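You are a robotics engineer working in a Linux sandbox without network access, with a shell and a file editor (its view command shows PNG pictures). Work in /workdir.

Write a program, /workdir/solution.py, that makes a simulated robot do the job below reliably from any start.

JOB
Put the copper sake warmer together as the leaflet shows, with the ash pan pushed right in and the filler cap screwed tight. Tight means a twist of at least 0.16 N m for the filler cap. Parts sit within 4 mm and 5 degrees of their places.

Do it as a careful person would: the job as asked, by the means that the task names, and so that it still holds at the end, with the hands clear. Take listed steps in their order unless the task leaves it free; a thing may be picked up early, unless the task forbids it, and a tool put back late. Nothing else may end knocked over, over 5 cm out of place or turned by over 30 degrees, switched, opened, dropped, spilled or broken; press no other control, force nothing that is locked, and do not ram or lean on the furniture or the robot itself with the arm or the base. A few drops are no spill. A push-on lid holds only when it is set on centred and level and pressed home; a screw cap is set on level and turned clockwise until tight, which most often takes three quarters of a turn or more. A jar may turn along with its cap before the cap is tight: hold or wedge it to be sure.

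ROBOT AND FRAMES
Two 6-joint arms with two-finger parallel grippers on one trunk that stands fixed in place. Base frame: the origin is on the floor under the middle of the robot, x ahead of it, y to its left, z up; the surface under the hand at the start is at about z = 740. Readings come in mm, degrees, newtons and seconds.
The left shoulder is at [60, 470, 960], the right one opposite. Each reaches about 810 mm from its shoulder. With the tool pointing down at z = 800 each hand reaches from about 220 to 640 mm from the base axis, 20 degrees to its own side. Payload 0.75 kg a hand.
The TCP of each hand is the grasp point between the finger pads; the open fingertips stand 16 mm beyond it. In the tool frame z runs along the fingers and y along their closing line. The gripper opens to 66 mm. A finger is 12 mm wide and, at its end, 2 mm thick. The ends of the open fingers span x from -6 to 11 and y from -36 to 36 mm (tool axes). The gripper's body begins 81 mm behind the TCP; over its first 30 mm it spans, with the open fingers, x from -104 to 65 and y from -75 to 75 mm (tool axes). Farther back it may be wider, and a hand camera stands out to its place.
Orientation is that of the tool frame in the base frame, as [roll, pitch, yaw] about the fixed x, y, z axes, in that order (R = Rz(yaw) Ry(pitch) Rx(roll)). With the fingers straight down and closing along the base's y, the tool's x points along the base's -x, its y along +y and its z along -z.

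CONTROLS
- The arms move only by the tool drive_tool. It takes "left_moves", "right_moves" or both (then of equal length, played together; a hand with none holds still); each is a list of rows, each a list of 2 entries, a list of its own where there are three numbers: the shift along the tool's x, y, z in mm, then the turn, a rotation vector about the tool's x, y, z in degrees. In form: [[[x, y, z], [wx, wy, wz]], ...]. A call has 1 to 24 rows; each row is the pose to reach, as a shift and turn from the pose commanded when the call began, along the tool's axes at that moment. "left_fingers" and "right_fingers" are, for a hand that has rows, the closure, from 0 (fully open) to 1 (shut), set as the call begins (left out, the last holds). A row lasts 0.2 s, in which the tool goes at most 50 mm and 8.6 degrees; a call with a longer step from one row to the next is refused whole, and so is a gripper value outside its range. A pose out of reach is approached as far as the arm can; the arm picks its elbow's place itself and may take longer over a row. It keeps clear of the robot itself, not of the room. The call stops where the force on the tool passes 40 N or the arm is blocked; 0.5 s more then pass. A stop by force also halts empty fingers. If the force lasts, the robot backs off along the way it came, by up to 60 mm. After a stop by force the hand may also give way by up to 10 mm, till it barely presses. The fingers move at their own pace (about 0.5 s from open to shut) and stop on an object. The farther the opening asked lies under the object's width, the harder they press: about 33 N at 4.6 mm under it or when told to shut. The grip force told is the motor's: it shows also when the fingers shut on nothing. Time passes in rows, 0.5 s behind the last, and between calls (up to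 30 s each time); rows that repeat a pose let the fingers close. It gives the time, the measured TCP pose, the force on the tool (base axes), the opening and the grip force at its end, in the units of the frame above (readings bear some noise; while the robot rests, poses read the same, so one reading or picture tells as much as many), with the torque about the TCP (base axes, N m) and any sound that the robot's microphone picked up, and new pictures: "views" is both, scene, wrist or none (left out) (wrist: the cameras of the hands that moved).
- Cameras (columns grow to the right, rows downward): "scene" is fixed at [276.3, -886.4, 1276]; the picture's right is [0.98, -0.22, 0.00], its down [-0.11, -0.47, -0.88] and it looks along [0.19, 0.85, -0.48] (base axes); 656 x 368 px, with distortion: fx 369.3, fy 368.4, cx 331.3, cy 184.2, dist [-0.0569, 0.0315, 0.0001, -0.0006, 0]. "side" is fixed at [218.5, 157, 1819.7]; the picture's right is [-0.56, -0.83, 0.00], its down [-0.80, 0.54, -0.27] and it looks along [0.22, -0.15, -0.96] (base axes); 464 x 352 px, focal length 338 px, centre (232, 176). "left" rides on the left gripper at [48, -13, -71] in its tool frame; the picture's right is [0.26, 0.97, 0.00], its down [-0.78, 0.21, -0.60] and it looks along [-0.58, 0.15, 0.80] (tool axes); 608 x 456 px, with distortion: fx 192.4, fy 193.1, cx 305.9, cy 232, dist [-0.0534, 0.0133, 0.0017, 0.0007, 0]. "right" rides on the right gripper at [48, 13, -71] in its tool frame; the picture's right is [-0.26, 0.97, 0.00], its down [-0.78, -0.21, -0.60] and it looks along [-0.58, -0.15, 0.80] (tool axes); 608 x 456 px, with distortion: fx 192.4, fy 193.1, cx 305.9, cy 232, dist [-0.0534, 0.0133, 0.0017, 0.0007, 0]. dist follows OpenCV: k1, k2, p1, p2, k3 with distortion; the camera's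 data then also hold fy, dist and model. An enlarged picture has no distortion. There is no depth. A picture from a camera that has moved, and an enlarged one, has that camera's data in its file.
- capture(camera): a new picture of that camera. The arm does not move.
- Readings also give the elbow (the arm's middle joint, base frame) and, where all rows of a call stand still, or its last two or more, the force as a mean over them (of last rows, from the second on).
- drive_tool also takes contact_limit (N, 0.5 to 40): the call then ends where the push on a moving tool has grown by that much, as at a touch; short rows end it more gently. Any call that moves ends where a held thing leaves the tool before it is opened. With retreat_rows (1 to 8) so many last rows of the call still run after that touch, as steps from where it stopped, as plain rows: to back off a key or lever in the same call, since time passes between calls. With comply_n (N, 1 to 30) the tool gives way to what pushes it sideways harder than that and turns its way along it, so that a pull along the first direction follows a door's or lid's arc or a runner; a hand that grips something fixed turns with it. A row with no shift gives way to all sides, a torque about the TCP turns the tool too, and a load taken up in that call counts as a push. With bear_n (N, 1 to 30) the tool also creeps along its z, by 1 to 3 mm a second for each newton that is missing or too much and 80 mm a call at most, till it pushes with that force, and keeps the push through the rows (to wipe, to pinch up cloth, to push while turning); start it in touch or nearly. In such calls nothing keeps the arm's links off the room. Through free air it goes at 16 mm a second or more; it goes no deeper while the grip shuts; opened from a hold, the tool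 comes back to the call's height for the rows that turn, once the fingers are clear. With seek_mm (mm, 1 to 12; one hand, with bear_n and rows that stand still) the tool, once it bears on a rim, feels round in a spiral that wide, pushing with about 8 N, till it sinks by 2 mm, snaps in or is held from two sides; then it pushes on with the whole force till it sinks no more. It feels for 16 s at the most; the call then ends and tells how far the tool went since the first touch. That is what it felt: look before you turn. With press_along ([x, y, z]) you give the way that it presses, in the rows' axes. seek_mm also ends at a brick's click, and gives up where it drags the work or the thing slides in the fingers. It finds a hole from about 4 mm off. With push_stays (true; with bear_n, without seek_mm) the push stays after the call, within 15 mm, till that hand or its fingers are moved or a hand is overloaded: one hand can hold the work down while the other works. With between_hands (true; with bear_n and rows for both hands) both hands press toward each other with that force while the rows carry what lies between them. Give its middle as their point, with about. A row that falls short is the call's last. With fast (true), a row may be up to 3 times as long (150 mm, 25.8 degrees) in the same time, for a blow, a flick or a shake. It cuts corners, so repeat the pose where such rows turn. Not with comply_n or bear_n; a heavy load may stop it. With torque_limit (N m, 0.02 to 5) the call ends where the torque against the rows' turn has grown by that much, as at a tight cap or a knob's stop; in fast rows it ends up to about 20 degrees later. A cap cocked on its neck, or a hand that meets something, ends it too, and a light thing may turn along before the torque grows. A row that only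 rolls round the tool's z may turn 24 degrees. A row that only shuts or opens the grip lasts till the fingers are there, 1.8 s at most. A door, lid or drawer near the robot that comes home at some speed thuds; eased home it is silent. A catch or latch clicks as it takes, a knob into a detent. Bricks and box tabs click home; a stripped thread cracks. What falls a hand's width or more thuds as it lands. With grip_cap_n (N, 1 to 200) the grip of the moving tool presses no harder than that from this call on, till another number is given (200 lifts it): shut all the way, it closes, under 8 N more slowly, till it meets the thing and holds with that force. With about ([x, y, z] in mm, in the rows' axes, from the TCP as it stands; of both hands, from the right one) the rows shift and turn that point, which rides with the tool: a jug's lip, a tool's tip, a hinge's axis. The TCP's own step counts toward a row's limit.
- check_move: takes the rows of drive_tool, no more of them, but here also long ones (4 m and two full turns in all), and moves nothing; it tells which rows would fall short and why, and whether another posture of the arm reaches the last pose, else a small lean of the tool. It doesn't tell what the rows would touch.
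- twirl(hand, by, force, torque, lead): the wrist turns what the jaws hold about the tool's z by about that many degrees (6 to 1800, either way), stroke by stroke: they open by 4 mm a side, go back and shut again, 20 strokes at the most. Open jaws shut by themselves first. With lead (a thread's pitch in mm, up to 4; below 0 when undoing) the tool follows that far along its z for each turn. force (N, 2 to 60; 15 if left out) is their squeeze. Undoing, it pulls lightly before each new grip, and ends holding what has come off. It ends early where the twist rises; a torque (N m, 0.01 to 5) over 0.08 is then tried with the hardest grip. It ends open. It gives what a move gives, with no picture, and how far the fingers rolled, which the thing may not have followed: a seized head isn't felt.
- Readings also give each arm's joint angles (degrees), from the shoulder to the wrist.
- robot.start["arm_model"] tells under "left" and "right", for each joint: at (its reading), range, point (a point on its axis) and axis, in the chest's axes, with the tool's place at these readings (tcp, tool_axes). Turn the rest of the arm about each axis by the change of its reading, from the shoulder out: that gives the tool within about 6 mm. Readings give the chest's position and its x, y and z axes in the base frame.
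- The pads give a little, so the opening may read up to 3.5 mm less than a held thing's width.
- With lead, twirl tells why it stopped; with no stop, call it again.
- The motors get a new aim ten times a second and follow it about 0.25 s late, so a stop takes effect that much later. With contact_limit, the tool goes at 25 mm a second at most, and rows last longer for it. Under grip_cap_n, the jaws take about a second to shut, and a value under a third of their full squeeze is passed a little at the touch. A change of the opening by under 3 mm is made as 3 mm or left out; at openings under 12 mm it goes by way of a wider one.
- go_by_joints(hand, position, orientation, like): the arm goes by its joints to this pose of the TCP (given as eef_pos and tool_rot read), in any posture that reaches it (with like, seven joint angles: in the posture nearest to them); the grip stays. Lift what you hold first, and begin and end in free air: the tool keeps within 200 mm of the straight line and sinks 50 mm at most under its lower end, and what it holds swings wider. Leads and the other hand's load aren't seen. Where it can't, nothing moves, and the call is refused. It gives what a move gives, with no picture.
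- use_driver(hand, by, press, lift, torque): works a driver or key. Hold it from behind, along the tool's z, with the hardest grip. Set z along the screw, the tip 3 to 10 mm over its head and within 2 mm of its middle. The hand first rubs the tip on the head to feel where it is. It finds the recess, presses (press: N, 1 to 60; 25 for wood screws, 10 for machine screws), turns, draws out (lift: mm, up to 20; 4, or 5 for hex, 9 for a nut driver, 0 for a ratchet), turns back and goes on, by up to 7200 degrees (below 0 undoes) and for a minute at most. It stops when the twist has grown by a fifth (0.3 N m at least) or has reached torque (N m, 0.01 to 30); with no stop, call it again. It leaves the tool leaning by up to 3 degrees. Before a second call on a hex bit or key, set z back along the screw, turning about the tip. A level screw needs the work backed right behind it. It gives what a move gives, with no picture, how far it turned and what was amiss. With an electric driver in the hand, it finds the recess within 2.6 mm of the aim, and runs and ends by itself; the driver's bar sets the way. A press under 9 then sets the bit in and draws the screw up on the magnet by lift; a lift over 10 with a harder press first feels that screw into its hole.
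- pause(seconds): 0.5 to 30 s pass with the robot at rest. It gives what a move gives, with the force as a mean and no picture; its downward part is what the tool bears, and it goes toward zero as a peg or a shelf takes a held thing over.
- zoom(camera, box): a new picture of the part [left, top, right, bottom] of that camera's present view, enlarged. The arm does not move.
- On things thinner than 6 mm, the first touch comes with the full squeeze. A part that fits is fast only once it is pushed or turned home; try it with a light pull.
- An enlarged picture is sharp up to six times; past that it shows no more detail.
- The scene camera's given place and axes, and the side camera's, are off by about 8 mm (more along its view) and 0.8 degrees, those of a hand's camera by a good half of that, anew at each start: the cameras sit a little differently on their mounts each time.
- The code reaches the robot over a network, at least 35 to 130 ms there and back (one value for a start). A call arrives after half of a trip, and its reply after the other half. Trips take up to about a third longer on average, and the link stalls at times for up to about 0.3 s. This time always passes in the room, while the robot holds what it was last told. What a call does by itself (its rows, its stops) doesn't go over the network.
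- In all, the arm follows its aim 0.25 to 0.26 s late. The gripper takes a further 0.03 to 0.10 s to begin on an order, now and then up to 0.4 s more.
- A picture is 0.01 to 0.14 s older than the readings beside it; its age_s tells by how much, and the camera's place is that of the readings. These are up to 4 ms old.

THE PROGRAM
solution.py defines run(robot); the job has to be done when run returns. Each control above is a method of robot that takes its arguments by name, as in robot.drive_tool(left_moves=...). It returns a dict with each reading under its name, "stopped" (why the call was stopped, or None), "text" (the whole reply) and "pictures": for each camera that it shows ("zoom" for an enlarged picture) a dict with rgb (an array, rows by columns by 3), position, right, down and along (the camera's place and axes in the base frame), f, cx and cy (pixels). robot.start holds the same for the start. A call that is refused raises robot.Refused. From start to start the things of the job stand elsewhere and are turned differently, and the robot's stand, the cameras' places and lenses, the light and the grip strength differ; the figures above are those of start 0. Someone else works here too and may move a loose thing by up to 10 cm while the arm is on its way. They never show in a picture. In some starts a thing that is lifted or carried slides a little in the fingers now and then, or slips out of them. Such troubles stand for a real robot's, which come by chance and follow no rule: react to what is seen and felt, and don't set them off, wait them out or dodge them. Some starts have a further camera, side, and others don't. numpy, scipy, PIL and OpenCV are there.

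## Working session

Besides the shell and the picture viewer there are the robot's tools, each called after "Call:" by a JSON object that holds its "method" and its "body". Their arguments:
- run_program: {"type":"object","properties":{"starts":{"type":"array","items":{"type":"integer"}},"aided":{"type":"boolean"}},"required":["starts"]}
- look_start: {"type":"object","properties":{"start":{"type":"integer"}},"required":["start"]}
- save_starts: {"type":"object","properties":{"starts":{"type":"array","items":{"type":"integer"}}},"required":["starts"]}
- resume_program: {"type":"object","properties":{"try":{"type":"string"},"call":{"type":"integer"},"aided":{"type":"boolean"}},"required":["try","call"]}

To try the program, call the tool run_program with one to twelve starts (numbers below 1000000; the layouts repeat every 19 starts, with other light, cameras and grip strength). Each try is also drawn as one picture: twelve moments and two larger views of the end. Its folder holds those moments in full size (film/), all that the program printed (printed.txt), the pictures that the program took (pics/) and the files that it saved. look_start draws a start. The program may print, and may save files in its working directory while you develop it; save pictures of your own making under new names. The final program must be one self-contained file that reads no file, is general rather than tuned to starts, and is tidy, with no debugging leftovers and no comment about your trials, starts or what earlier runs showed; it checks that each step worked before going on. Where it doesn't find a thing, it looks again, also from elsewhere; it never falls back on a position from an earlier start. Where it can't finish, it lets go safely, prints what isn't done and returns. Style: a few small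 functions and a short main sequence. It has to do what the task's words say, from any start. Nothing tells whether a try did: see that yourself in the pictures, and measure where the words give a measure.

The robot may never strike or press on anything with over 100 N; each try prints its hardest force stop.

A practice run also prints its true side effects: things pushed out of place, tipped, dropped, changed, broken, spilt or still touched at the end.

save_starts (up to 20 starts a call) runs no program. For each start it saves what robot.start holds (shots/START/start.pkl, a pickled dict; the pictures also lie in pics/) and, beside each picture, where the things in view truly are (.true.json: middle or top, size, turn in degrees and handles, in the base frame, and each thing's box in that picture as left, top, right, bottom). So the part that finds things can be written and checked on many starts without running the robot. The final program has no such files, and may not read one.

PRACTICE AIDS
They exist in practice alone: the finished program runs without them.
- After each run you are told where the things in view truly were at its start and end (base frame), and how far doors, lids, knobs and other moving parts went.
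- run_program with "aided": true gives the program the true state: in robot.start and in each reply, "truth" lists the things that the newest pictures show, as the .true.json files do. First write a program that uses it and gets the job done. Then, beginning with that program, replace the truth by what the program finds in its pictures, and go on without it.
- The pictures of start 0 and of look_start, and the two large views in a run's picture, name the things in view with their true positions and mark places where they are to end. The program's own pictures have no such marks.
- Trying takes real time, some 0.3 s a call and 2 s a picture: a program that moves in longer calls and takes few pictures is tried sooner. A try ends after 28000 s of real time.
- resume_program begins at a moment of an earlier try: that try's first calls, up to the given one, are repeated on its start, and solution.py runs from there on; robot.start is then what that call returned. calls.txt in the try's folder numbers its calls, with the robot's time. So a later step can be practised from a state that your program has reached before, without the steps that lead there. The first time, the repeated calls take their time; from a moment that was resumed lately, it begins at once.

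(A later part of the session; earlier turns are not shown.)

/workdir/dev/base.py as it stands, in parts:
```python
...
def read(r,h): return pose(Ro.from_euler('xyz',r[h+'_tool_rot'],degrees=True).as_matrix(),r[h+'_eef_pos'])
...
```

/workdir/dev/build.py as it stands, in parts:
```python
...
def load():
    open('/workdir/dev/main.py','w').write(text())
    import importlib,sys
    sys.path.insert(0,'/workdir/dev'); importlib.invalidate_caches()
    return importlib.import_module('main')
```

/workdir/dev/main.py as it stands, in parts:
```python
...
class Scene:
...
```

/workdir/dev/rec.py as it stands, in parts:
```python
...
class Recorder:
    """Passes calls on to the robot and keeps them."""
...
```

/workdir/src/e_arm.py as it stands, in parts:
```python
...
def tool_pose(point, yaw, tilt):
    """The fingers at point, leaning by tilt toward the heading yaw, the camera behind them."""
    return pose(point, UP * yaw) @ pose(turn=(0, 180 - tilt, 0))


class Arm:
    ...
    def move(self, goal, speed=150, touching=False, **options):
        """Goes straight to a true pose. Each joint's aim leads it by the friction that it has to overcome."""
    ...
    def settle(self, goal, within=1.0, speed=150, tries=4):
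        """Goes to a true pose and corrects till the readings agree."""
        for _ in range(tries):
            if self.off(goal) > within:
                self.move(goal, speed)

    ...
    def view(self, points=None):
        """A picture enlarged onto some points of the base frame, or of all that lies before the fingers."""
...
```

```bash
cd /workdir; cat src/e_arm.py src/f_cell.py; cat dev/build.py dev/dbg.py dev/rec.py dev/mont.py
```

```text
# ---------------------------------------------------------------- arms

def tool_pose(point, yaw, tilt):
    """The fingers at point, leaning by tilt toward the heading yaw, the camera behind them."""
    return pose(point, UP * yaw) @ pose(turn=(0, 180 - tilt, 0))


class Arm:
    """An arm whose readings are off by errors of its joints, their sag, its stand, and a passing rest."""
    STEADY = (1.5, 1.5, 1.5, 3, 2.5, 3) + (0.1, 0.1, 0.3, 0.3) + (5, 5, 5, 1, 1, 0.01)
    PASSING = (0.7, 0.7, 0.7, 0.15, 0.15, 0.15)
    MOUNT = (3, 3, 6, 0.6, 0.6, 0.6)
    FRICTION = np.array([0.12, 0.3, 0.45, 0.12, 0.15, 0.12])
    GAIN, TRUST = 20, 1.5

    def __init__(self, robot, belief, name):
        self.robot, self.belief, self.name = robot, belief, name
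        model, picture = robot.start["arm_model"][name], robot.start["pictures"][name]
        joints = np.array(model["point"] + [model["tcp"]])[[1, 3, 5, 7]]
        self.shoulder = joints[0] + robot.start["chest position"]
        self.upper, self.fore, self.hand = norm(np.diff(joints, axis=0), axis=1)
        self.errors, self.reading = np.zeros(22), None
        belief.join(self, self.STEADY + self.PASSING)
        self.note(robot.start)
        self.command = self.reading
        lens = pose(picture["position"])
        lens[:3, :3] = Rotation.from_matrix(np.c_[picture["right"], picture["down"], picture["along"]]).as_matrix()
        self.lens = picture["f"], np.array([picture["cx"], picture["cy"]])
        self.picture_size, self.drawn = np.array(picture["rgb"].shape[1::-1]), self.opening
        self.camera = Thing(belief, None, self, inv(self.reading) @ lens, self.MOUNT)
        self.fingers = Thing(belief, finger_shape(self.opening), self, pose(), (1, 1, 1.5, 0.3, 0.3, 0.3))

    def note(self, reply):
        reading = pose(reply[self.name + "_eef_pos"])
        reading[:3, :3] = Rotation.from_euler("xyz", reply[self.name + "_tool_rot"], degrees=True).as_matrix()
        self.recall(reading)
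        self.opening = reply[self.name + "_width"]

    def recall(self, reading):
        """Takes a reading as the present one; the passing errors fade with the way gone."""
        way = 0 if self.reading is None else norm(twist(self.reading, reading) * [1, 1, 1, 3, 3, 3])
        keep = np.exp(-way / 120)
        self.belief.forget(slice(self.span.stop - 6, self.span.stop), self.PASSING, keep)
        self.errors[-6:] *= keep
        self.reading = reading

    def jacobian(self, T):
        """The tool's twist for one degree of each joint, with the elbow up."""
        tip, z = T[:3, 3], T[:3, 2]
        wrist = tip - self.hand * z
        reach, out = norm(wrist - self.shoulder), unit(wrist - self.shoulder)
        across = unit(np.cross(UP, out))
        ahead = (self.upper ** 2 - self.fore ** 2 + reach ** 2) / 2 / reach
        elbow = self.shoulder + ahead * out + np.sqrt(max(self.upper ** 2 - ahead ** 2, 400)) * np.cross(out, across)
        forearm = unit(wrist - elbow)
        axes = np.array([UP, across, across, forearm, unit(np.cross(forearm, z)), z])
        points = np.array([self.shoulder, self.shoulder, elbow, wrist, wrist, wrist])
        return np.vstack([np.radians(np.cross(axes, tip - points)).T, axes.T])

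    def error_model(self, reading):
        J = self.jacobian(reading)
        return np.c_[J, (J * J[2])[:, 1:5], adjoint(pose(self.shoulder - reading[:3, 3])), np.eye(6)]

    @property
    def world(self):
        return twisted(self.reading, self.error_model(self.reading) @ self.errors)

    def influence(self):
        G = np.zeros((6, len(self.belief.P)))
        G[:, self.span] = adjoint(pose(self.world[:3, 3])) @ self.error_model(self.reading)
        return G

    def correct(self, d):
        self.errors += d

    def as_read(self, T):
        """What the arm will read when it truly stands at T."""
        guess = twisted(T, -self.error_model(T) @ self.errors)
        return twisted(T, -self.error_model(guess) @ self.errors)

    def slack(self, T):
        """How much farther the arm could stretch from the pose T."""
        wrist = T[:3, 3] - self.hand * T[:3, 2] - self.shoulder
        return min(self.upper + self.fore - 6 - norm(wrist), norm(wrist[:2]) - 170)

    def call(self, control, **arguments):
        reply = getattr(self.robot, control)(**arguments)
        self.note(reply)
        if abs(self.opening - self.drawn) > 0.3:
            self.fingers.shape, self.drawn = finger_shape(self.opening), self.opening
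        return reply

    def send(self, poses, **options):
        rows = [gap(self.command, T).reshape(2, 3).tolist() for T in poses]
        self.command = poses[-1]
        return self.call("drive_tool", **{self.name + "_moves": rows}, **options)

    def move(self, goal, speed=150, touching=False, **options):
        """Goes straight to a true pose. Each joint's aim leads it by the friction that it has to overcome."""
        start, way = self.reading, twist(self.reading, self.as_read(goal))
        length = max(norm(way[:3]), 5 * norm(way[3:]))
        if length > 400:
            self.move(twisted(self.world, twist(self.world, goal) / 2), speed, touching, **options)
            return self.move(goal, speed, touching, **options)
        share = np.linspace(0, 1, int(np.clip(length / speed * 5 + 3, 3, 22)))
        path = [twisted(start, way * s) for s in share - 0.5 * np.sin(2 * np.pi * share) / (2 * np.pi)]
        lead, aims, turned = solve(self.jacobian(start), twist(start, self.command)), [], 0
        for before, T in zip(path, path[1:]):
            J = self.jacobian(T)
            step, friction = solve(J, twist(before, T)), self.FRICTION + [0, 0.056 * abs(J[2, 1]), 0, 0, 0, 0]
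            lead, turned = np.clip(lead + self.GAIN * step, -friction, friction), turned + step
            aims.append(twisted(T, J @ lead))
        reply = self.send(aims + aims[-1:], **options)
        if not touching:
            J = self.jacobian(self.reading)
            seen = solve(J, twist(self.reading, self.command))
            trust = 1 if reply["stopped"] else np.minimum(1, abs(turned) / self.TRUST)
            self.command = twisted(self.reading, J @ (seen + trust * (lead - seen)))
        return reply

    def off(self, goal):
        miss = twist(self.world, goal)
        return max(norm(miss[:3]), 2 * norm(miss[3:]))

    def settle(self, goal, within=1.0, speed=150, tries=4):
        """Goes to a true pose and corrects till the readings agree."""
        for _ in range(tries):
            if self.off(goal) > within:
                self.move(goal, speed)

    def grip(self, opening):
        self.send([self.command] * 4, **{self.name + "_fingers": float(np.clip(1 - opening / 66, 0, 1))})

    def view(self, points=None):
        """A picture enlarged onto some points of the base frame, or of all that lies before the fingers."""
        f, centre = self.lens
        middle, width = centre - [0, 0.42 * f], 2.1 * f
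        if points is not None:
            seen = apply(inv(self.camera.world), points)
            pixels = np.clip(seen[:, :2] / np.maximum(seen[:, 2:], 20) * f + centre, 0, 2 * centre)
            middle = (pixels.min(0) + pixels.max(0)) / 2
            width = np.clip((np.ptp(pixels, axis=0) * [1, 4 / 3]).max() + 30, 100, 1.9 * centre[0])
        half = width * np.array([0.5, 0.375])
        middle = np.clip(middle, half, np.maximum(half, self.picture_size - half))
        box = [int(edge) for edge in np.r_[middle - half, middle + half]]
        return View(self.robot.zoom(camera=self.name, box=box)["pictures"]["zoom"], self)


# ---------------------------------------------------------------- looking

class Scene:
    def __init__(self, robot):
        self.robot, self.belief = robot, Belief()
        self.left, self.right = (Arm(robot, self.belief, name) for name in ("left", "right"))
        self.parts = []
        self.body = self.add("body", body_shape(), TOP, 360)
        self.cover = self.add("bath cover", cover_shape(), 10, 360)
        self.pan = self.add("ash pan", pan_shape(), 26, 360)
        self.grill = self.add("grill", grill_shape(), 64, 180)
        self.pot = self.add("fire pot", pot_shape(), 76)
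        self.beakers = [self.add("beaker", beaker_shape(), 116) for _ in range(2)]
        self.lids = [self.add("beaker lid", lid_shape(), 12) for _ in range(2)]
        self.briquette = self.add("briquette", briquette_shape(), 46)
        self.thermometer = self.add("thermometer", thermometer_shape(), 83, foot=3.5)
        self.cap = self.add("filler cap", cap_shape(), 18)

    def add(self, *description, **more):
        self.parts.append(Part(self.belief, *description, **more))
        return self.parts[-1]

    def known(self):
        return [part for part in self.parts if part.T is not None]

    def screens(self, arm, but):
        camera = arm.camera.world
        return [(thing.shape, inv(thing.world) @ camera) for thing in self.known() + [arm.fingers] if thing is not but]

    def compare(self, view, thing):
        """Fits a thing in a view. Gives the share of its edges that match, and what there is to learn."""
        camera = view.arm.camera
        G = inv(adjoint(thing.world)) @ (thing.influence() - camera.influence())
        prior = inv(camera.world) @ thing.world
        found = best_fit(view, thing.shape, prior, G @ self.belief.P @ G.T, self.screens(view.arm, thing))
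        return (None, None) if found is None else (found[1], (G, gap(prior, found[0]), found[2]))

    def match(self, view, thing, enough=0.45):
        """Corrects the belief by a thing in a view, if it is there."""
        share, lesson = self.compare(view, thing)
        if share is None or share < enough:
            return False
        self.belief.learn(*lesson)
        view.T = view.arm.camera.world
        return True


import glob
def text(): return ''.join(open(f).read() for f in sorted(glob.glob('/workdir/src/[a-z]_*.py'))).rstrip()+'\n'
def load():
    open('/workdir/dev/main.py','w').write(text())
    import importlib,sys
    sys.path.insert(0,'/workdir/dev'); importlib.invalidate_caches()
    return importlib.import_module('main')
import pickle,numpy as np,cv2
import build; M=build.load()
from main import *
np.set_printoptions(precision=2,suppress=True,linewidth=220)
KEY={'copper warmer body':'body','ash pan':'ash pan','iron fire pot':'fire pot','charcoal briquette':'briquette','snack grill':'grill','bath cover':'bath cover','tin beaker':'beaker','beaker lid':'beaker lid','sake thermometer':'thermometer','filler cap':'filler cap'}
def tpose(t):
    T=pose([*t['centre'][:2],t['foot_top_z'][0]],[0,0,t['yaw']])
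    return T@pose([-27.5,0,0]) if KEY[t['name']]=='body' else T
class Fake:
    def __init__(s,start): s.start=start
def overlay(S,view,things,k=1,gain=.6,text=''):
    im=(255*(view.rgb[:,:,::-1]/255.)**gain).astype(np.uint8); im=cv2.resize(im,None,fx=k,fy=k,interpolation=cv2.INTER_CUBIC)
    for th in things:
        th,T,col=th if isinstance(th,tuple) else (th,inv(view.arm.camera.world)@th.world,(0,255,0))
        E=visible(view,th.shape,T,S.screens(view.arm,th))
        for u in (view.pixels(apply(T,E[:,:3]))+.5)*k-.5: cv2.circle(im,tuple((u*16).round().astype(int)),10,col,-1,cv2.LINE_AA,4)
    cv2.putText(im,text,(4,im.shape[0]-8),0,.55,(0,255,255),1,cv2.LINE_AA)
    return im
def undistorted(p,f=None):
    K=np.array([[p['f'],0,p['cx']],[0,p['fy'],p['cy']],[0,0,1]]); K2=K.copy(); K2[1,1]=p['f']
    return dict(p,rgb=cv2.undistort(p['rgb'],K,np.array(p['dist']),None,K2))
import pickle,time
class Recorder:
    """Passes calls on to the robot and keeps them."""
    def __init__(s,robot): s.robot=robot; s.start=robot.start; s.Refused=robot.Refused; s.n=0; s.file=open('log.pkl','wb'); s.put(('start',{},robot.start))
    def put(s,e): pickle.dump(e,s.file); s.file.flush()
    def __getattr__(s,name):
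        if name.startswith('__'): raise AttributeError(name)
        def f(**k):
            r=getattr(s.robot,name)(**k); s.n+=1; s.last=r; s.put((name,k,r)); return r
        return f
def entries(path):
    with open(path,'rb') as f:
        while True:
            try: yield pickle.load(f)
            except EOFError: return
import cv2,numpy as np,sys
def mont(ims,out,cols=3,size=(608,456),names=None):
    r=[]
    for k,i in enumerate(ims):
        s=min(size[0]/i.shape[1],size[1]/i.shape[0]); i=cv2.resize(i,None,fx=s,fy=s,interpolation=cv2.INTER_AREA if s<1 else cv2.INTER_CUBIC)
        c=np.zeros((size[1],size[0],3),np.uint8); i=i[:size[1],:size[0]]; c[:i.shape[0],:i.shape[1]]=i
        if names is not None: cv2.putText(c,str(names[k]),(4,16),0,0.55,(0,255,255),1,cv2.LINE_AA)
        r.append(c)
    while len(r)%cols: r.append(r[0]*0)
    cv2.imwrite(out,np.vstack([np.hstack(r[i:i+cols]) for i in range(0,len(r),cols)]))
if __name__=='__main__':
    mont([cv2.imread(f) for f in sys.argv[3:]],sys.argv[1],int(sys.argv[2]),names=[f.split('/')[-1] for f in sys.argv[3:]])
```

View /workdir/start0/pics/000_scene.png

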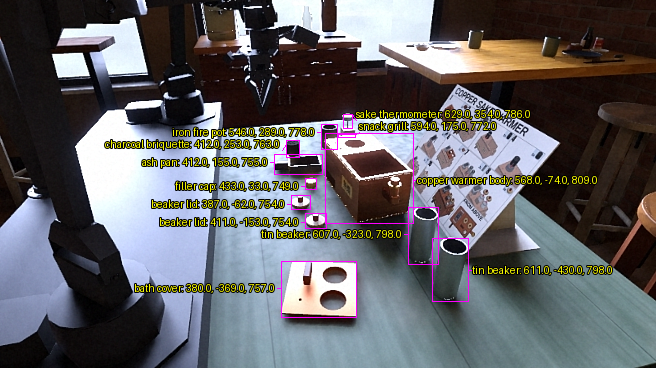

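```bash
cd /workdir; ls pics | head -50; ls runs/007_start0 runs/011_start3; python3 -c "
import pickle
T=pickle.load(open('truth19.pkl','rb'))
for t in T[0]: print(t)
"; ls shots/0; python3 -c "
import pickle
s=pickle.load(open('/workdir/shots/0/start.pkl','rb'))
print(s.keys()); print(s['arm_model']['left']); print({k:v for k,v in s['pictures']['left'].items() if k!='rgb'})"
```

```text
a.png
b.png
c.png
m_left.png
m_scene.png
m_side.png
runs/007_start0:
calls.txt
film
film.png
log.pkl
pics
printed.txt
solution.py

runs/011_start3:
film
film.png
log.pkl
pics
printed.txt
solution.py
{'name': 'copper warmer body', 'centre': [568.0, -74.0, 809.0], 'size': [305.0, 140.0, 138.0], 'yaw': -84.0, 'tilt': 0, 'foot_top_z': [740.0, 878.0], 'box': [113, 186, 259, 291]}
{'name': 'ash pan', 'centre': [412.0, 155.0, 755.0], 'size': [80.0, 147.0, 31.0], 'yaw': -95.0, 'tilt': 0, 'foot_top_z': [740.0, 771.0], 'box': [277, 129, 334, 214]}
{'name': 'iron fire pot', 'centre': [546.0, 289.0, 778.0], 'size': [56.0, 56.0, 76.0], 'yaw': -104.0, 'tilt': 0, 'foot_top_z': [740.0, 816.0], 'box': [336, 227, 369, 267]}
{'name': 'charcoal briquette', 'centre': [412.0, 253.0, 763.0], 'size': [44.0, 44.0, 46.0], 'yaw': -69.0, 'tilt': 0, 'foot_top_z': [740.0, 786.0], 'box': [343, 169, 373, 202]}
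{'name': 'snack grill', 'centre': [594.0, 175.0, 772.0], 'size': [54.0, 112.0, 64.0], 'yaw': 5.0, 'tilt': 0, 'foot_top_z': [740.0, 804.0], 'box': [271, 235, 325, 272]}
{'name': 'bath cover', 'centre': [380.0, -369.0, 757.0], 'size': [138.0, 134.0, 34.0], 'yaw': -106.0, 'tilt': 0, 'foot_top_z': [740.0, 774.0], 'box': [-15, 82, 18, 150]}
{'name': 'tin beaker', 'centre': [607.0, -323.0, 798.0], 'size': [48.0, 48.0, 116.0], 'yaw': -64.0, 'tilt': 0, 'foot_top_z': [740.0, 856.0]}
{'name': 'beaker lid', 'centre': [387.0, -62.0, 754.0], 'size': [50.0, 50.0, 29.0], 'yaw': -103.0, 'tilt': 0, 'foot_top_z': [740.0, 769.0], 'box': [158, 115, 194, 150]}
{'name': 'tin beaker', 'centre': [611.0, -430.0, 798.0], 'size': [48.0, 48.0, 116.0], 'yaw': -95.0, 'tilt': 0, 'foot_top_z': [740.0, 856.0]}
{'name': 'beaker lid', 'centre': [411.0, -153.0, 754.0], 'size': [50.0, 50.0, 29.0], 'yaw': -59.0, 'tilt': 0, 'foot_top_z': [740.0, 769.0], 'box': [101, 119, 139, 154]}
{'name': 'sake thermometer', 'centre': [629.0, 354.0, 786.0], 'size': [36.0, 36.0, 84.0], 'yaw': -90.0, 'tilt': 2, 'foot_top_z': [743.0, 829.0], 'box': [359, 272, 377, 293]}
{'name': 'filler cap', 'centre': [433.0, 33.0, 749.0], 'size': [32.0, 32.0, 19.0], 'yaw': -89.0, 'tilt': 0, 'foot_top_z': [740.0, 759.0], 'box': [226, 160, 247, 178]}
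pics
start.pkl
dict_keys(['stopped', 'text', 'clock', 'left_eef_pos', 'left_tool_rot', 'left_wrist_force', 'left_wrist_torque', 'left_width', 'left_grasp_force', 'left_joint angles', 'left_elbow', 'right_eef_pos', 'right_tool_rot', 'right_wrist_force', 'right_wrist_torque', 'right_width', 'right_grasp_force', 'right_joint angles', 'right_elbow', 'chest position', 'chest axes', 'pictures', 'arm_model'])
{'at': [51.74, 15.39, 0.0, 76.44, 0.02, 89.02, 51.41], 'range': [[-175.0, 175.0], [-104.0, 70.0], [0.0, 0.0], [2.0, 178.0], [-175.0, 175.0], [-105.0, 126.0], [-175.0, 175.0]], 'point': [[60.0, 470.0, -48.0], [60.0, 470.0, 0.0], [60.0, 470.0, 0.0], [144.9, 362.4, 273.4], [268.7, 205.4, 267.1], [330.5, 127.0, 263.9], [329.6, 128.2, 159.1]], 'axis': [[0.0, 0.0, -1.0], [0.7852, 0.6193, 0.0], [0.0, 0.0, 0.0], [0.7852, 0.6193, 0.0], [-0.619, 0.7848, 0.0319], [0.7852, 0.6193, -0.0003], [0.0095, -0.0115, 0.9999]], 'slides': [False, False, False, False, False, False, False], 'tcp': [328.7, 129.3, 64.1], 'tool_axes': [[-1.0, 0.0048, 0.0087], [0.0049, 0.9999, 0.0115], [-0.0087, 0.0115, -0.9999]]}
{'position': array([ 282.2,  116.7, 1095.9]), 'right': array([-0.2508,  0.9679,  0.0135]), 'down': array([0.7821, 0.1943, 0.5921]), 'along': array([ 0.5705,  0.1591, -0.8057]), 'f': 192.4, 'cx': 305.9, 'cy': 232.0, 'fy': 193.1, 'dist': array([-0.0534,  0.0133,  0.0017,  0.0007,  0.    ]), 'model': 'radial', 'age_s': 0.126}
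```

```bash
cd /workdir; ls runs/002_start0/pics runs/003_start0/pics runs/004_start0/pics | head -120; cat runs/002_start0/calls.txt | cut -c1-200 | head -30
```

```text
runs/002_start0/pics:
000_left.json
000_left.png
000_right.json
000_right.png
000_scene.json
000_scene.png
000_side.json
000_side.png
001_zoom.json
001_zoom.png
002_zoom.json
002_zoom.png
003_zoom.json
003_zoom.png
004_zoom.json
004_zoom.png
005_zoom.json
005_zoom.png

runs/003_start0/pics:
000_left.json
000_left.png
000_right.json
000_right.png
000_scene.json
000_scene.png
000_side.json
000_side.png
001_left.json
001_left.png
004_right.json
004_right.png
006_zoom.json
006_zoom.png
007_left.json
007_left.png
008_right.json
008_right.png
009_left.json
009_left.png
011_right.json
011_right.png
012_right.json
012_right.png

runs/004_start0/pics:
000_left.json
000_left.png
000_right.json
000_right.png
000_scene.json
000_scene.png
000_side.json
000_side.png
006_left.json
006_left.png
007_zoom.json
007_zoom.png
012_left.json
012_left.png
013_zoom.json
013_zoom.png
018_left.json
018_left.png
019_zoom.json
019_zoom.png
023_left.json
023_left.png
024_zoom.json
024_zoom.png
029_left.json
029_left.png
030_zoom.json
030_zoom.png
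035_left.json
035_left.png
036_zoom.json
036_zoom.png
040_left.json
040_left.png
041_zoom.json
041_zoom.png
046_left.json
046_left.png
047_zoom.json
047_zoom.png
052_left.json
052_left.png
053_zoom.json
053_zoom.png
058_left.json
058_left.png
059_zoom.json
059_zoom.png
064_left.json
064_left.png
065_zoom.json
065_zoom.png
069_left.json
069_left.png
070_zoom.json
070_zoom.png
075_left.json
075_left.png
076_zoom.json
076_zoom.png
081_left.json
081_left.png
082_zoom.json
082_zoom.png
086_left.json
086_left.png
087_zoom.json
087_zoom.png
095_right.json
095_right.png
096_zoom.json
096_zoom.png
101_right.json
1 0.1 s zoom
2 0.3 s zoom
3 0.4 s zoom
4 0.6 s zoom
5 0.7 s zoom
```

```bash
cd /workdir; python3 dev/mont.py pics/a.png 2 runs/003_start0/pics/006_zoom.png runs/002_start0/pics/001_zoom.png runs/003_start0/pics/007_left.png runs/003_start0/pics/008_right.png
```

```text
(no output)
```

View /workdir/pics/a.png

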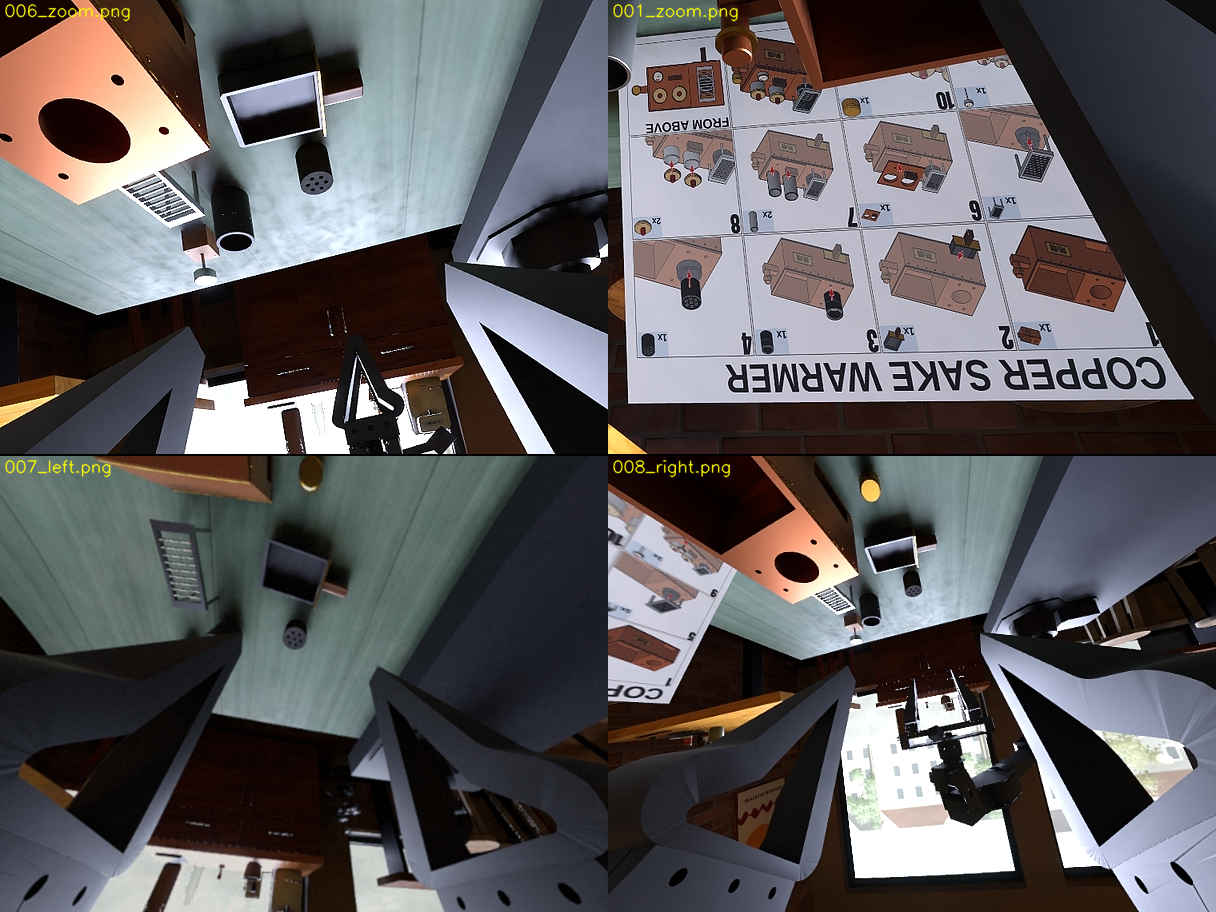

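```bash
cd /workdir; python3 - <<'E'
import re
s=open('src/e_arm.py').read()
s=s.replace('''    def move(self, goal, speed=150, touching=False, **options):''','''    def move(self, goal, speed=130, touching=False, **options):''')
s=s.replace('''length = max(norm(way[:3]), 5 * norm(way[3:]))
        if length > 400:''','''length = max(norm(way[:3]), 5.5 * norm(way[3:]))
        if length > 4 * speed:''')
s=s.replace('''int(np.clip(length / speed * 5 + 3, 3, 22))''','''int(length / speed * 5 + 3)''')
s=s.replace('def settle(self, goal, within=1.0, speed=150','def settle(self, goal, within=1.0, speed=130')
open('src/e_arm.py','w').write(s)
E
cat > solution.py <<'E'
import sys; sys.path.insert(0,'/workdir/dev')
from dbg import *
from rec import Recorder
def run(robot):
    S=Scene(Recorder(robot))
    S.right.move(tool_pose([300,-470,1050],0,0))
    for a,sg in((S.left,1),(S.right,-1)):
        for x,y,z,yaw,tilt in((430,40,1060,-10,25),(370,40,1000,-35,0),(520,140,1020,15,15),(400,240,1020,-45,20),(550,330,1000,-10,15),(370,330,1000,10,0)):
            a.move(tool_pose([x,y*sg,z],yaw*sg,tilt)); a.view()
        a.move(tool_pose([300,470*sg,1050],0,0))
E
```

```text
(no output)
```

Call:
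{"method": "run_program", "body": {"starts": [3]}}

```text
start 3: the program ran to its end; ended at 47 s after 27 calls; force stops 0; side effects: none; picture: runs/012_start3/film.png
truly, at the start (base frame, mm): copper warmer body middle [656.0, 55.0, 809.0], turned -95.0 degrees; ash pan middle [390.0, 239.0, 755.0], turned -87.0 degrees; iron fire pot middle [529.0, 416.0, 778.0], turned -115.0 degrees; charcoal briquette middle [459.0, 324.0, 763.0], turned -98.0 degrees; snack grill middle [702.0, 308.0, 772.0], turned 10.0 degrees; bath cover middle [470.0, -297.0, 757.0], turned -125.0 degrees; tin beaker middle [617.0, -195.0, 798.0], turned -96.0 degrees; beaker lid middle [352.0, 74.0, 754.0], turned -106.0 degrees; tin beaker middle [616.0, -316.0, 798.0], turned -83.0 degrees; beaker lid middle [373.0, -79.0, 754.0], turned -53.0 degrees; sake thermometer middle [629.0, 454.0, 786.0], turned -90.0 degrees; filler cap middle [468.0, 67.0, 749.0], turned -66.0 degrees
truly, at the end (base frame, mm): copper warmer body middle [656.0, 55.0, 809.0], turned -95.0 degrees; ash pan middle [390.0, 239.0, 755.0], turned -87.0 degrees; iron fire pot middle [529.0, 416.0, 778.0], turned -115.0 degrees; charcoal briquette middle [459.0, 324.0, 763.0], turned -98.0 degrees; snack grill middle [702.0, 308.0, 772.0], turned 10.0 degrees; bath cover middle [470.0, -297.0, 757.0], turned -125.0 degrees; tin beaker middle [617.0, -195.0, 798.0], turned -96.0 degrees; beaker lid middle [352.0, 74.0, 754.0], turned -106.0 degrees; tin beaker middle [616.0, -316.0, 798.0], turned -83.0 degrees; beaker lid middle [373.0, -79.0, 754.0], turned -53.0 degrees; sake thermometer middle [629.0, 454.0, 786.0], turned -90.0 degrees; filler cap middle [468.0, 67.0,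 749.0], turned -66.0 degrees
```

Call:
{"method": "run_program", "body": {"starts": [4,5,6,7,8]}}

```text
start 4: the program ran to its end; ended at 46 s after 27 calls; force stops 0; side effects: none; picture: runs/013_start4/film.png
truly, at the start (base frame, mm): copper warmer body middle [585.0, -84.0, 809.0], turned -96.0 degrees; ash pan middle [399.0, 166.0, 755.0], turned -66.0 degrees; iron fire pot middle [551.0, 287.0, 778.0], turned -85.0 degrees; charcoal briquette middle [395.0, 285.0, 763.0], turned -81.0 degrees; snack grill middle [715.0, 158.0, 772.0], turned 28.0 degrees; bath cover middle [446.0, -384.0, 757.0], turned -60.0 degrees; tin beaker middle [628.0, -295.0, 798.0], turned -101.0 degrees; beaker lid middle [399.0, -130.0, 754.0], turned -91.0 degrees; tin beaker middle [604.0, -397.0, 798.0], turned -63.0 degrees; beaker lid middle [434.0, -221.0, 754.0], turned -117.0 degrees; sake thermometer middle [629.0, 354.0, 786.0], turned -90.0 degrees; filler cap middle [406.0, -72.0, 749.0], turned -90.0 degrees
truly, at the end (base frame, mm): copper warmer body middle [585.0, -84.0, 809.0], turned -96.0 degrees; ash pan middle [399.0, 166.0, 755.0], turned -66.0 degrees; iron fire pot middle [551.0, 287.0, 778.0], turned -85.0 degrees; charcoal briquette middle [395.0, 285.0, 763.0], turned -81.0 degrees; snack grill middle [715.0, 158.0, 772.0], turned 28.0 degrees; bath cover middle [446.0, -384.0, 757.0], turned -60.0 degrees; tin beaker middle [628.0, -295.0, 798.0], turned -101.0 degrees; beaker lid middle [399.0, -130.0, 754.0], turned -91.0 degrees; tin beaker middle [604.0, -397.0, 798.0], turned -63.0 degrees; beaker lid middle [434.0, -221.0, 754.0], turned -117.0 degrees; sake thermometer middle [629.0, 354.0, 786.0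], turned -90.0 degrees; filler cap middle [406.0, -72.0, 749.0], turned -90.0 degrees

start 5: the program ran to its end; ended at 46 s after 27 calls; force stops 0; side effects: none; picture: runs/013_start5/film.png
truly, at the start (base frame, mm): copper warmer body middle [621.0, 45.0, 809.0], turned -67.0 degrees; ash pan middle [397.0, 182.0, 755.0], turned -94.0 degrees; iron fire pot middle [551.0, 448.0, 778.0], turned -78.0 degrees; charcoal briquette middle [541.0, 353.0, 763.0], turned -130.0 degrees; snack grill middle [648.0, 306.0, 772.0], turned 7.0 degrees; bath cover middle [392.0, -263.0, 757.0], turned -102.0 degrees; tin beaker middle [547.0, -174.0, 798.0], turned -61.0 degrees; beaker lid middle [420.0, -56.0, 754.0], turned -82.0 degrees; tin beaker middle [553.0, -326.0, 798.0], turned -54.0 degrees; beaker lid middle [421.0, -131.0, 754.0], turned -101.0 degrees; sake thermometer middle [629.0, 454.0, 786.0], turned -90.0 degrees; filler cap middle [394.0, 67.0, 749.0], turned -69.0 degrees
truly, at the end (base frame, mm): copper warmer body middle [621.0, 45.0, 809.0], turned -67.0 degrees; ash pan middle [397.0, 182.0, 755.0], turned -94.0 degrees; iron fire pot middle [551.0, 448.0, 778.0], turned -78.0 degrees; charcoal briquette middle [541.0, 353.0, 763.0], turned -130.0 degrees; snack grill middle [648.0, 306.0, 772.0], turned 7.0 degrees; bath cover middle [392.0, -263.0, 757.0], turned -102.0 degrees; tin beaker middle [547.0, -174.0, 798.0], turned -61.0 degrees; beaker lid middle [420.0, -56.0, 754.0], turned -82.0 degrees; tin beaker middle [553.0, -326.0, 798.0], turned -54.0 degrees; beaker lid middle [421.0, -131.0, 754.0], turned -101.0 degrees; sake thermometer middle [629.0, 454.0, 786.0], turned -90.0 degrees; filler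 cap middle [394.0, 67.0, 749.0], turned -69.0 degrees

start 6: the program ran to its end; ended at 46 s after 27 calls; force stops 0; side effects: none; picture: runs/013_start6/film.png
truly, at the start (base frame, mm): copper warmer body middle [582.0, -37.0, 809.0], turned -92.0 degrees; ash pan middle [407.0, 118.0, 755.0], turned -87.0 degrees; iron fire pot middle [551.0, 313.0, 778.0], turned -94.0 degrees; charcoal briquette middle [327.0, 209.0, 763.0], turned -96.0 degrees; snack grill middle [713.0, 225.0, 772.0], turned 39.0 degrees; bath cover middle [445.0, -347.0, 757.0], turned -86.0 degrees; tin beaker middle [581.0, -309.0, 798.0], turned -88.0 degrees; beaker lid middle [404.0, -93.0, 754.0], turned -82.0 degrees; tin beaker middle [562.0, -419.0, 798.0], turned -73.0 degrees; beaker lid middle [348.0, -190.0, 754.0], turned -69.0 degrees; sake thermometer middle [629.0, 354.0, 786.0], turned -90.0 degrees; filler cap middle [388.0, 25.0, 749.0], turned -73.0 degrees
truly, at the end (base frame, mm): copper warmer body middle [582.0, -37.0, 809.0], turned -92.0 degrees; ash pan middle [407.0, 118.0, 755.0], turned -87.0 degrees; iron fire pot middle [551.0, 313.0, 778.0], turned -94.0 degrees; charcoal briquette middle [327.0, 209.0, 763.0], turned -96.0 degrees; snack grill middle [713.0, 225.0, 772.0], turned 39.0 degrees; bath cover middle [445.0, -347.0, 757.0], turned -86.0 degrees; tin beaker middle [581.0, -309.0, 798.0], turned -88.0 degrees; beaker lid middle [404.0, -93.0, 754.0], turned -82.0 degrees; tin beaker middle [562.0, -419.0, 798.0], turned -73.0 degrees; beaker lid middle [348.0, -190.0, 754.0], turned -69.0 degrees; sake thermometer middle [629.0, 354.0, 786.0], turned -90.0 degrees; filler cap middle [388.0, 25.0, 749.0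], turned -73.0 degrees

start 7: the program ran to its end; ended at 45 s after 27 calls; force stops 0; side effects: none; picture: runs/013_start7/film.png
truly, at the start (base frame, mm): copper warmer body middle [628.0, 24.0, 809.0], turned -86.0 degrees; ash pan middle [410.0, 233.0, 755.0], turned -77.0 degrees; iron fire pot middle [553.0, 389.0, 778.0], turned -102.0 degrees; charcoal briquette middle [448.0, 407.0, 763.0], turned -58.0 degrees; snack grill middle [747.0, 316.0, 772.0], turned -14.0 degrees; bath cover middle [473.0, -297.0, 757.0], turned -78.0 degrees; tin beaker middle [644.0, -217.0, 798.0], turned -83.0 degrees; beaker lid middle [403.0, -40.0, 754.0], turned -76.0 degrees; tin beaker middle [595.0, -333.0, 798.0], turned -90.0 degrees; beaker lid middle [471.0, -136.0, 754.0], turned -98.0 degrees; sake thermometer middle [629.0, 454.0, 786.0], turned -90.0 degrees; filler cap middle [411.0, 94.0, 749.0], turned -70.0 degrees
truly, at the end (base frame, mm): copper warmer body middle [628.0, 24.0, 809.0], turned -86.0 degrees; ash pan middle [410.0, 233.0, 755.0], turned -77.0 degrees; iron fire pot middle [553.0, 389.0, 778.0], turned -102.0 degrees; charcoal briquette middle [448.0, 407.0, 763.0], turned -58.0 degrees; snack grill middle [747.0, 316.0, 772.0], turned -14.0 degrees; bath cover middle [473.0, -297.0, 757.0], turned -78.0 degrees; tin beaker middle [644.0, -217.0, 798.0], turned -83.0 degrees; beaker lid middle [403.0, -40.0, 754.0], turned -76.0 degrees; tin beaker middle [595.0, -333.0, 798.0], turned -90.0 degrees; beaker lid middle [471.0, -136.0, 754.0], turned -98.0 degrees; sake thermometer middle [629.0, 454.0, 786.0], turned -90.0 degrees; filler cap middle [411.0, 94.0, 749.0], turned -70.0 degrees

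start 8: the program ran to its end; ended at 46 s after 27 calls; force stops 0; side effects: none; picture: runs/013_start8/film.png
truly, at the start (base frame, mm): copper warmer body middle [648.0, -162.0, 809.0], turned -102.0 degrees; ash pan middle [421.0, 64.0, 755.0], turned -102.0 degrees; iron fire pot middle [523.0, 179.0, 778.0], turned -110.0 degrees; charcoal briquette middle [438.0, 230.0, 763.0], turned -87.0 degrees; snack grill middle [613.0, 108.0, 772.0], turned 4.0 degrees; bath cover middle [474.0, -460.0, 757.0], turned -97.0 degrees; tin beaker middle [646.0, -374.0, 798.0], turned -118.0 degrees; beaker lid middle [393.0, -246.0, 754.0], turned -125.0 degrees; tin beaker middle [603.0, -512.0, 798.0], turned -99.0 degrees; beaker lid middle [480.0, -321.0, 754.0], turned -70.0 degrees; sake thermometer middle [629.0, 254.0, 786.0], turned -90.0 degrees; filler cap middle [431.0, -84.0, 749.0], turned -53.0 degrees
truly, at the end (base frame, mm): copper warmer body middle [648.0, -162.0, 809.0], turned -102.0 degrees; ash pan middle [421.0, 64.0, 755.0], turned -102.0 degrees; iron fire pot middle [523.0, 179.0, 778.0], turned -110.0 degrees; charcoal briquette middle [438.0, 230.0, 763.0], turned -87.0 degrees; snack grill middle [613.0, 108.0, 772.0], turned 4.0 degrees; bath cover middle [474.0, -460.0, 757.0], turned -97.0 degrees; tin beaker middle [646.0, -374.0, 798.0], turned -118.0 degrees; beaker lid middle [393.0, -246.0, 754.0], turned -125.0 degrees; tin beaker middle [603.0, -512.0, 798.0], turned -99.0 degrees; beaker lid middle [480.0, -321.0, 754.0], turned -70.0 degrees; sake thermometer middle [629.0, 254.0, 786.0], turned -90.0 degrees; filler cap middle [431.0, -84.0, 749.0], turned -53.0 degrees
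```

```bash
cd /workdir; python3 dev/mont.py pics/a.png 4 runs/012_start3/pics/*zoom.png; python3 -c "
import cv2
i=cv2.imread('/workdir/pics/a.png'); cv2.imwrite('/workdir/pics/a.png',cv2.resize(i,None,fx=.7,fy=.7,interpolation=cv2.INTER_AREA))"
```

```text
(no output)
```

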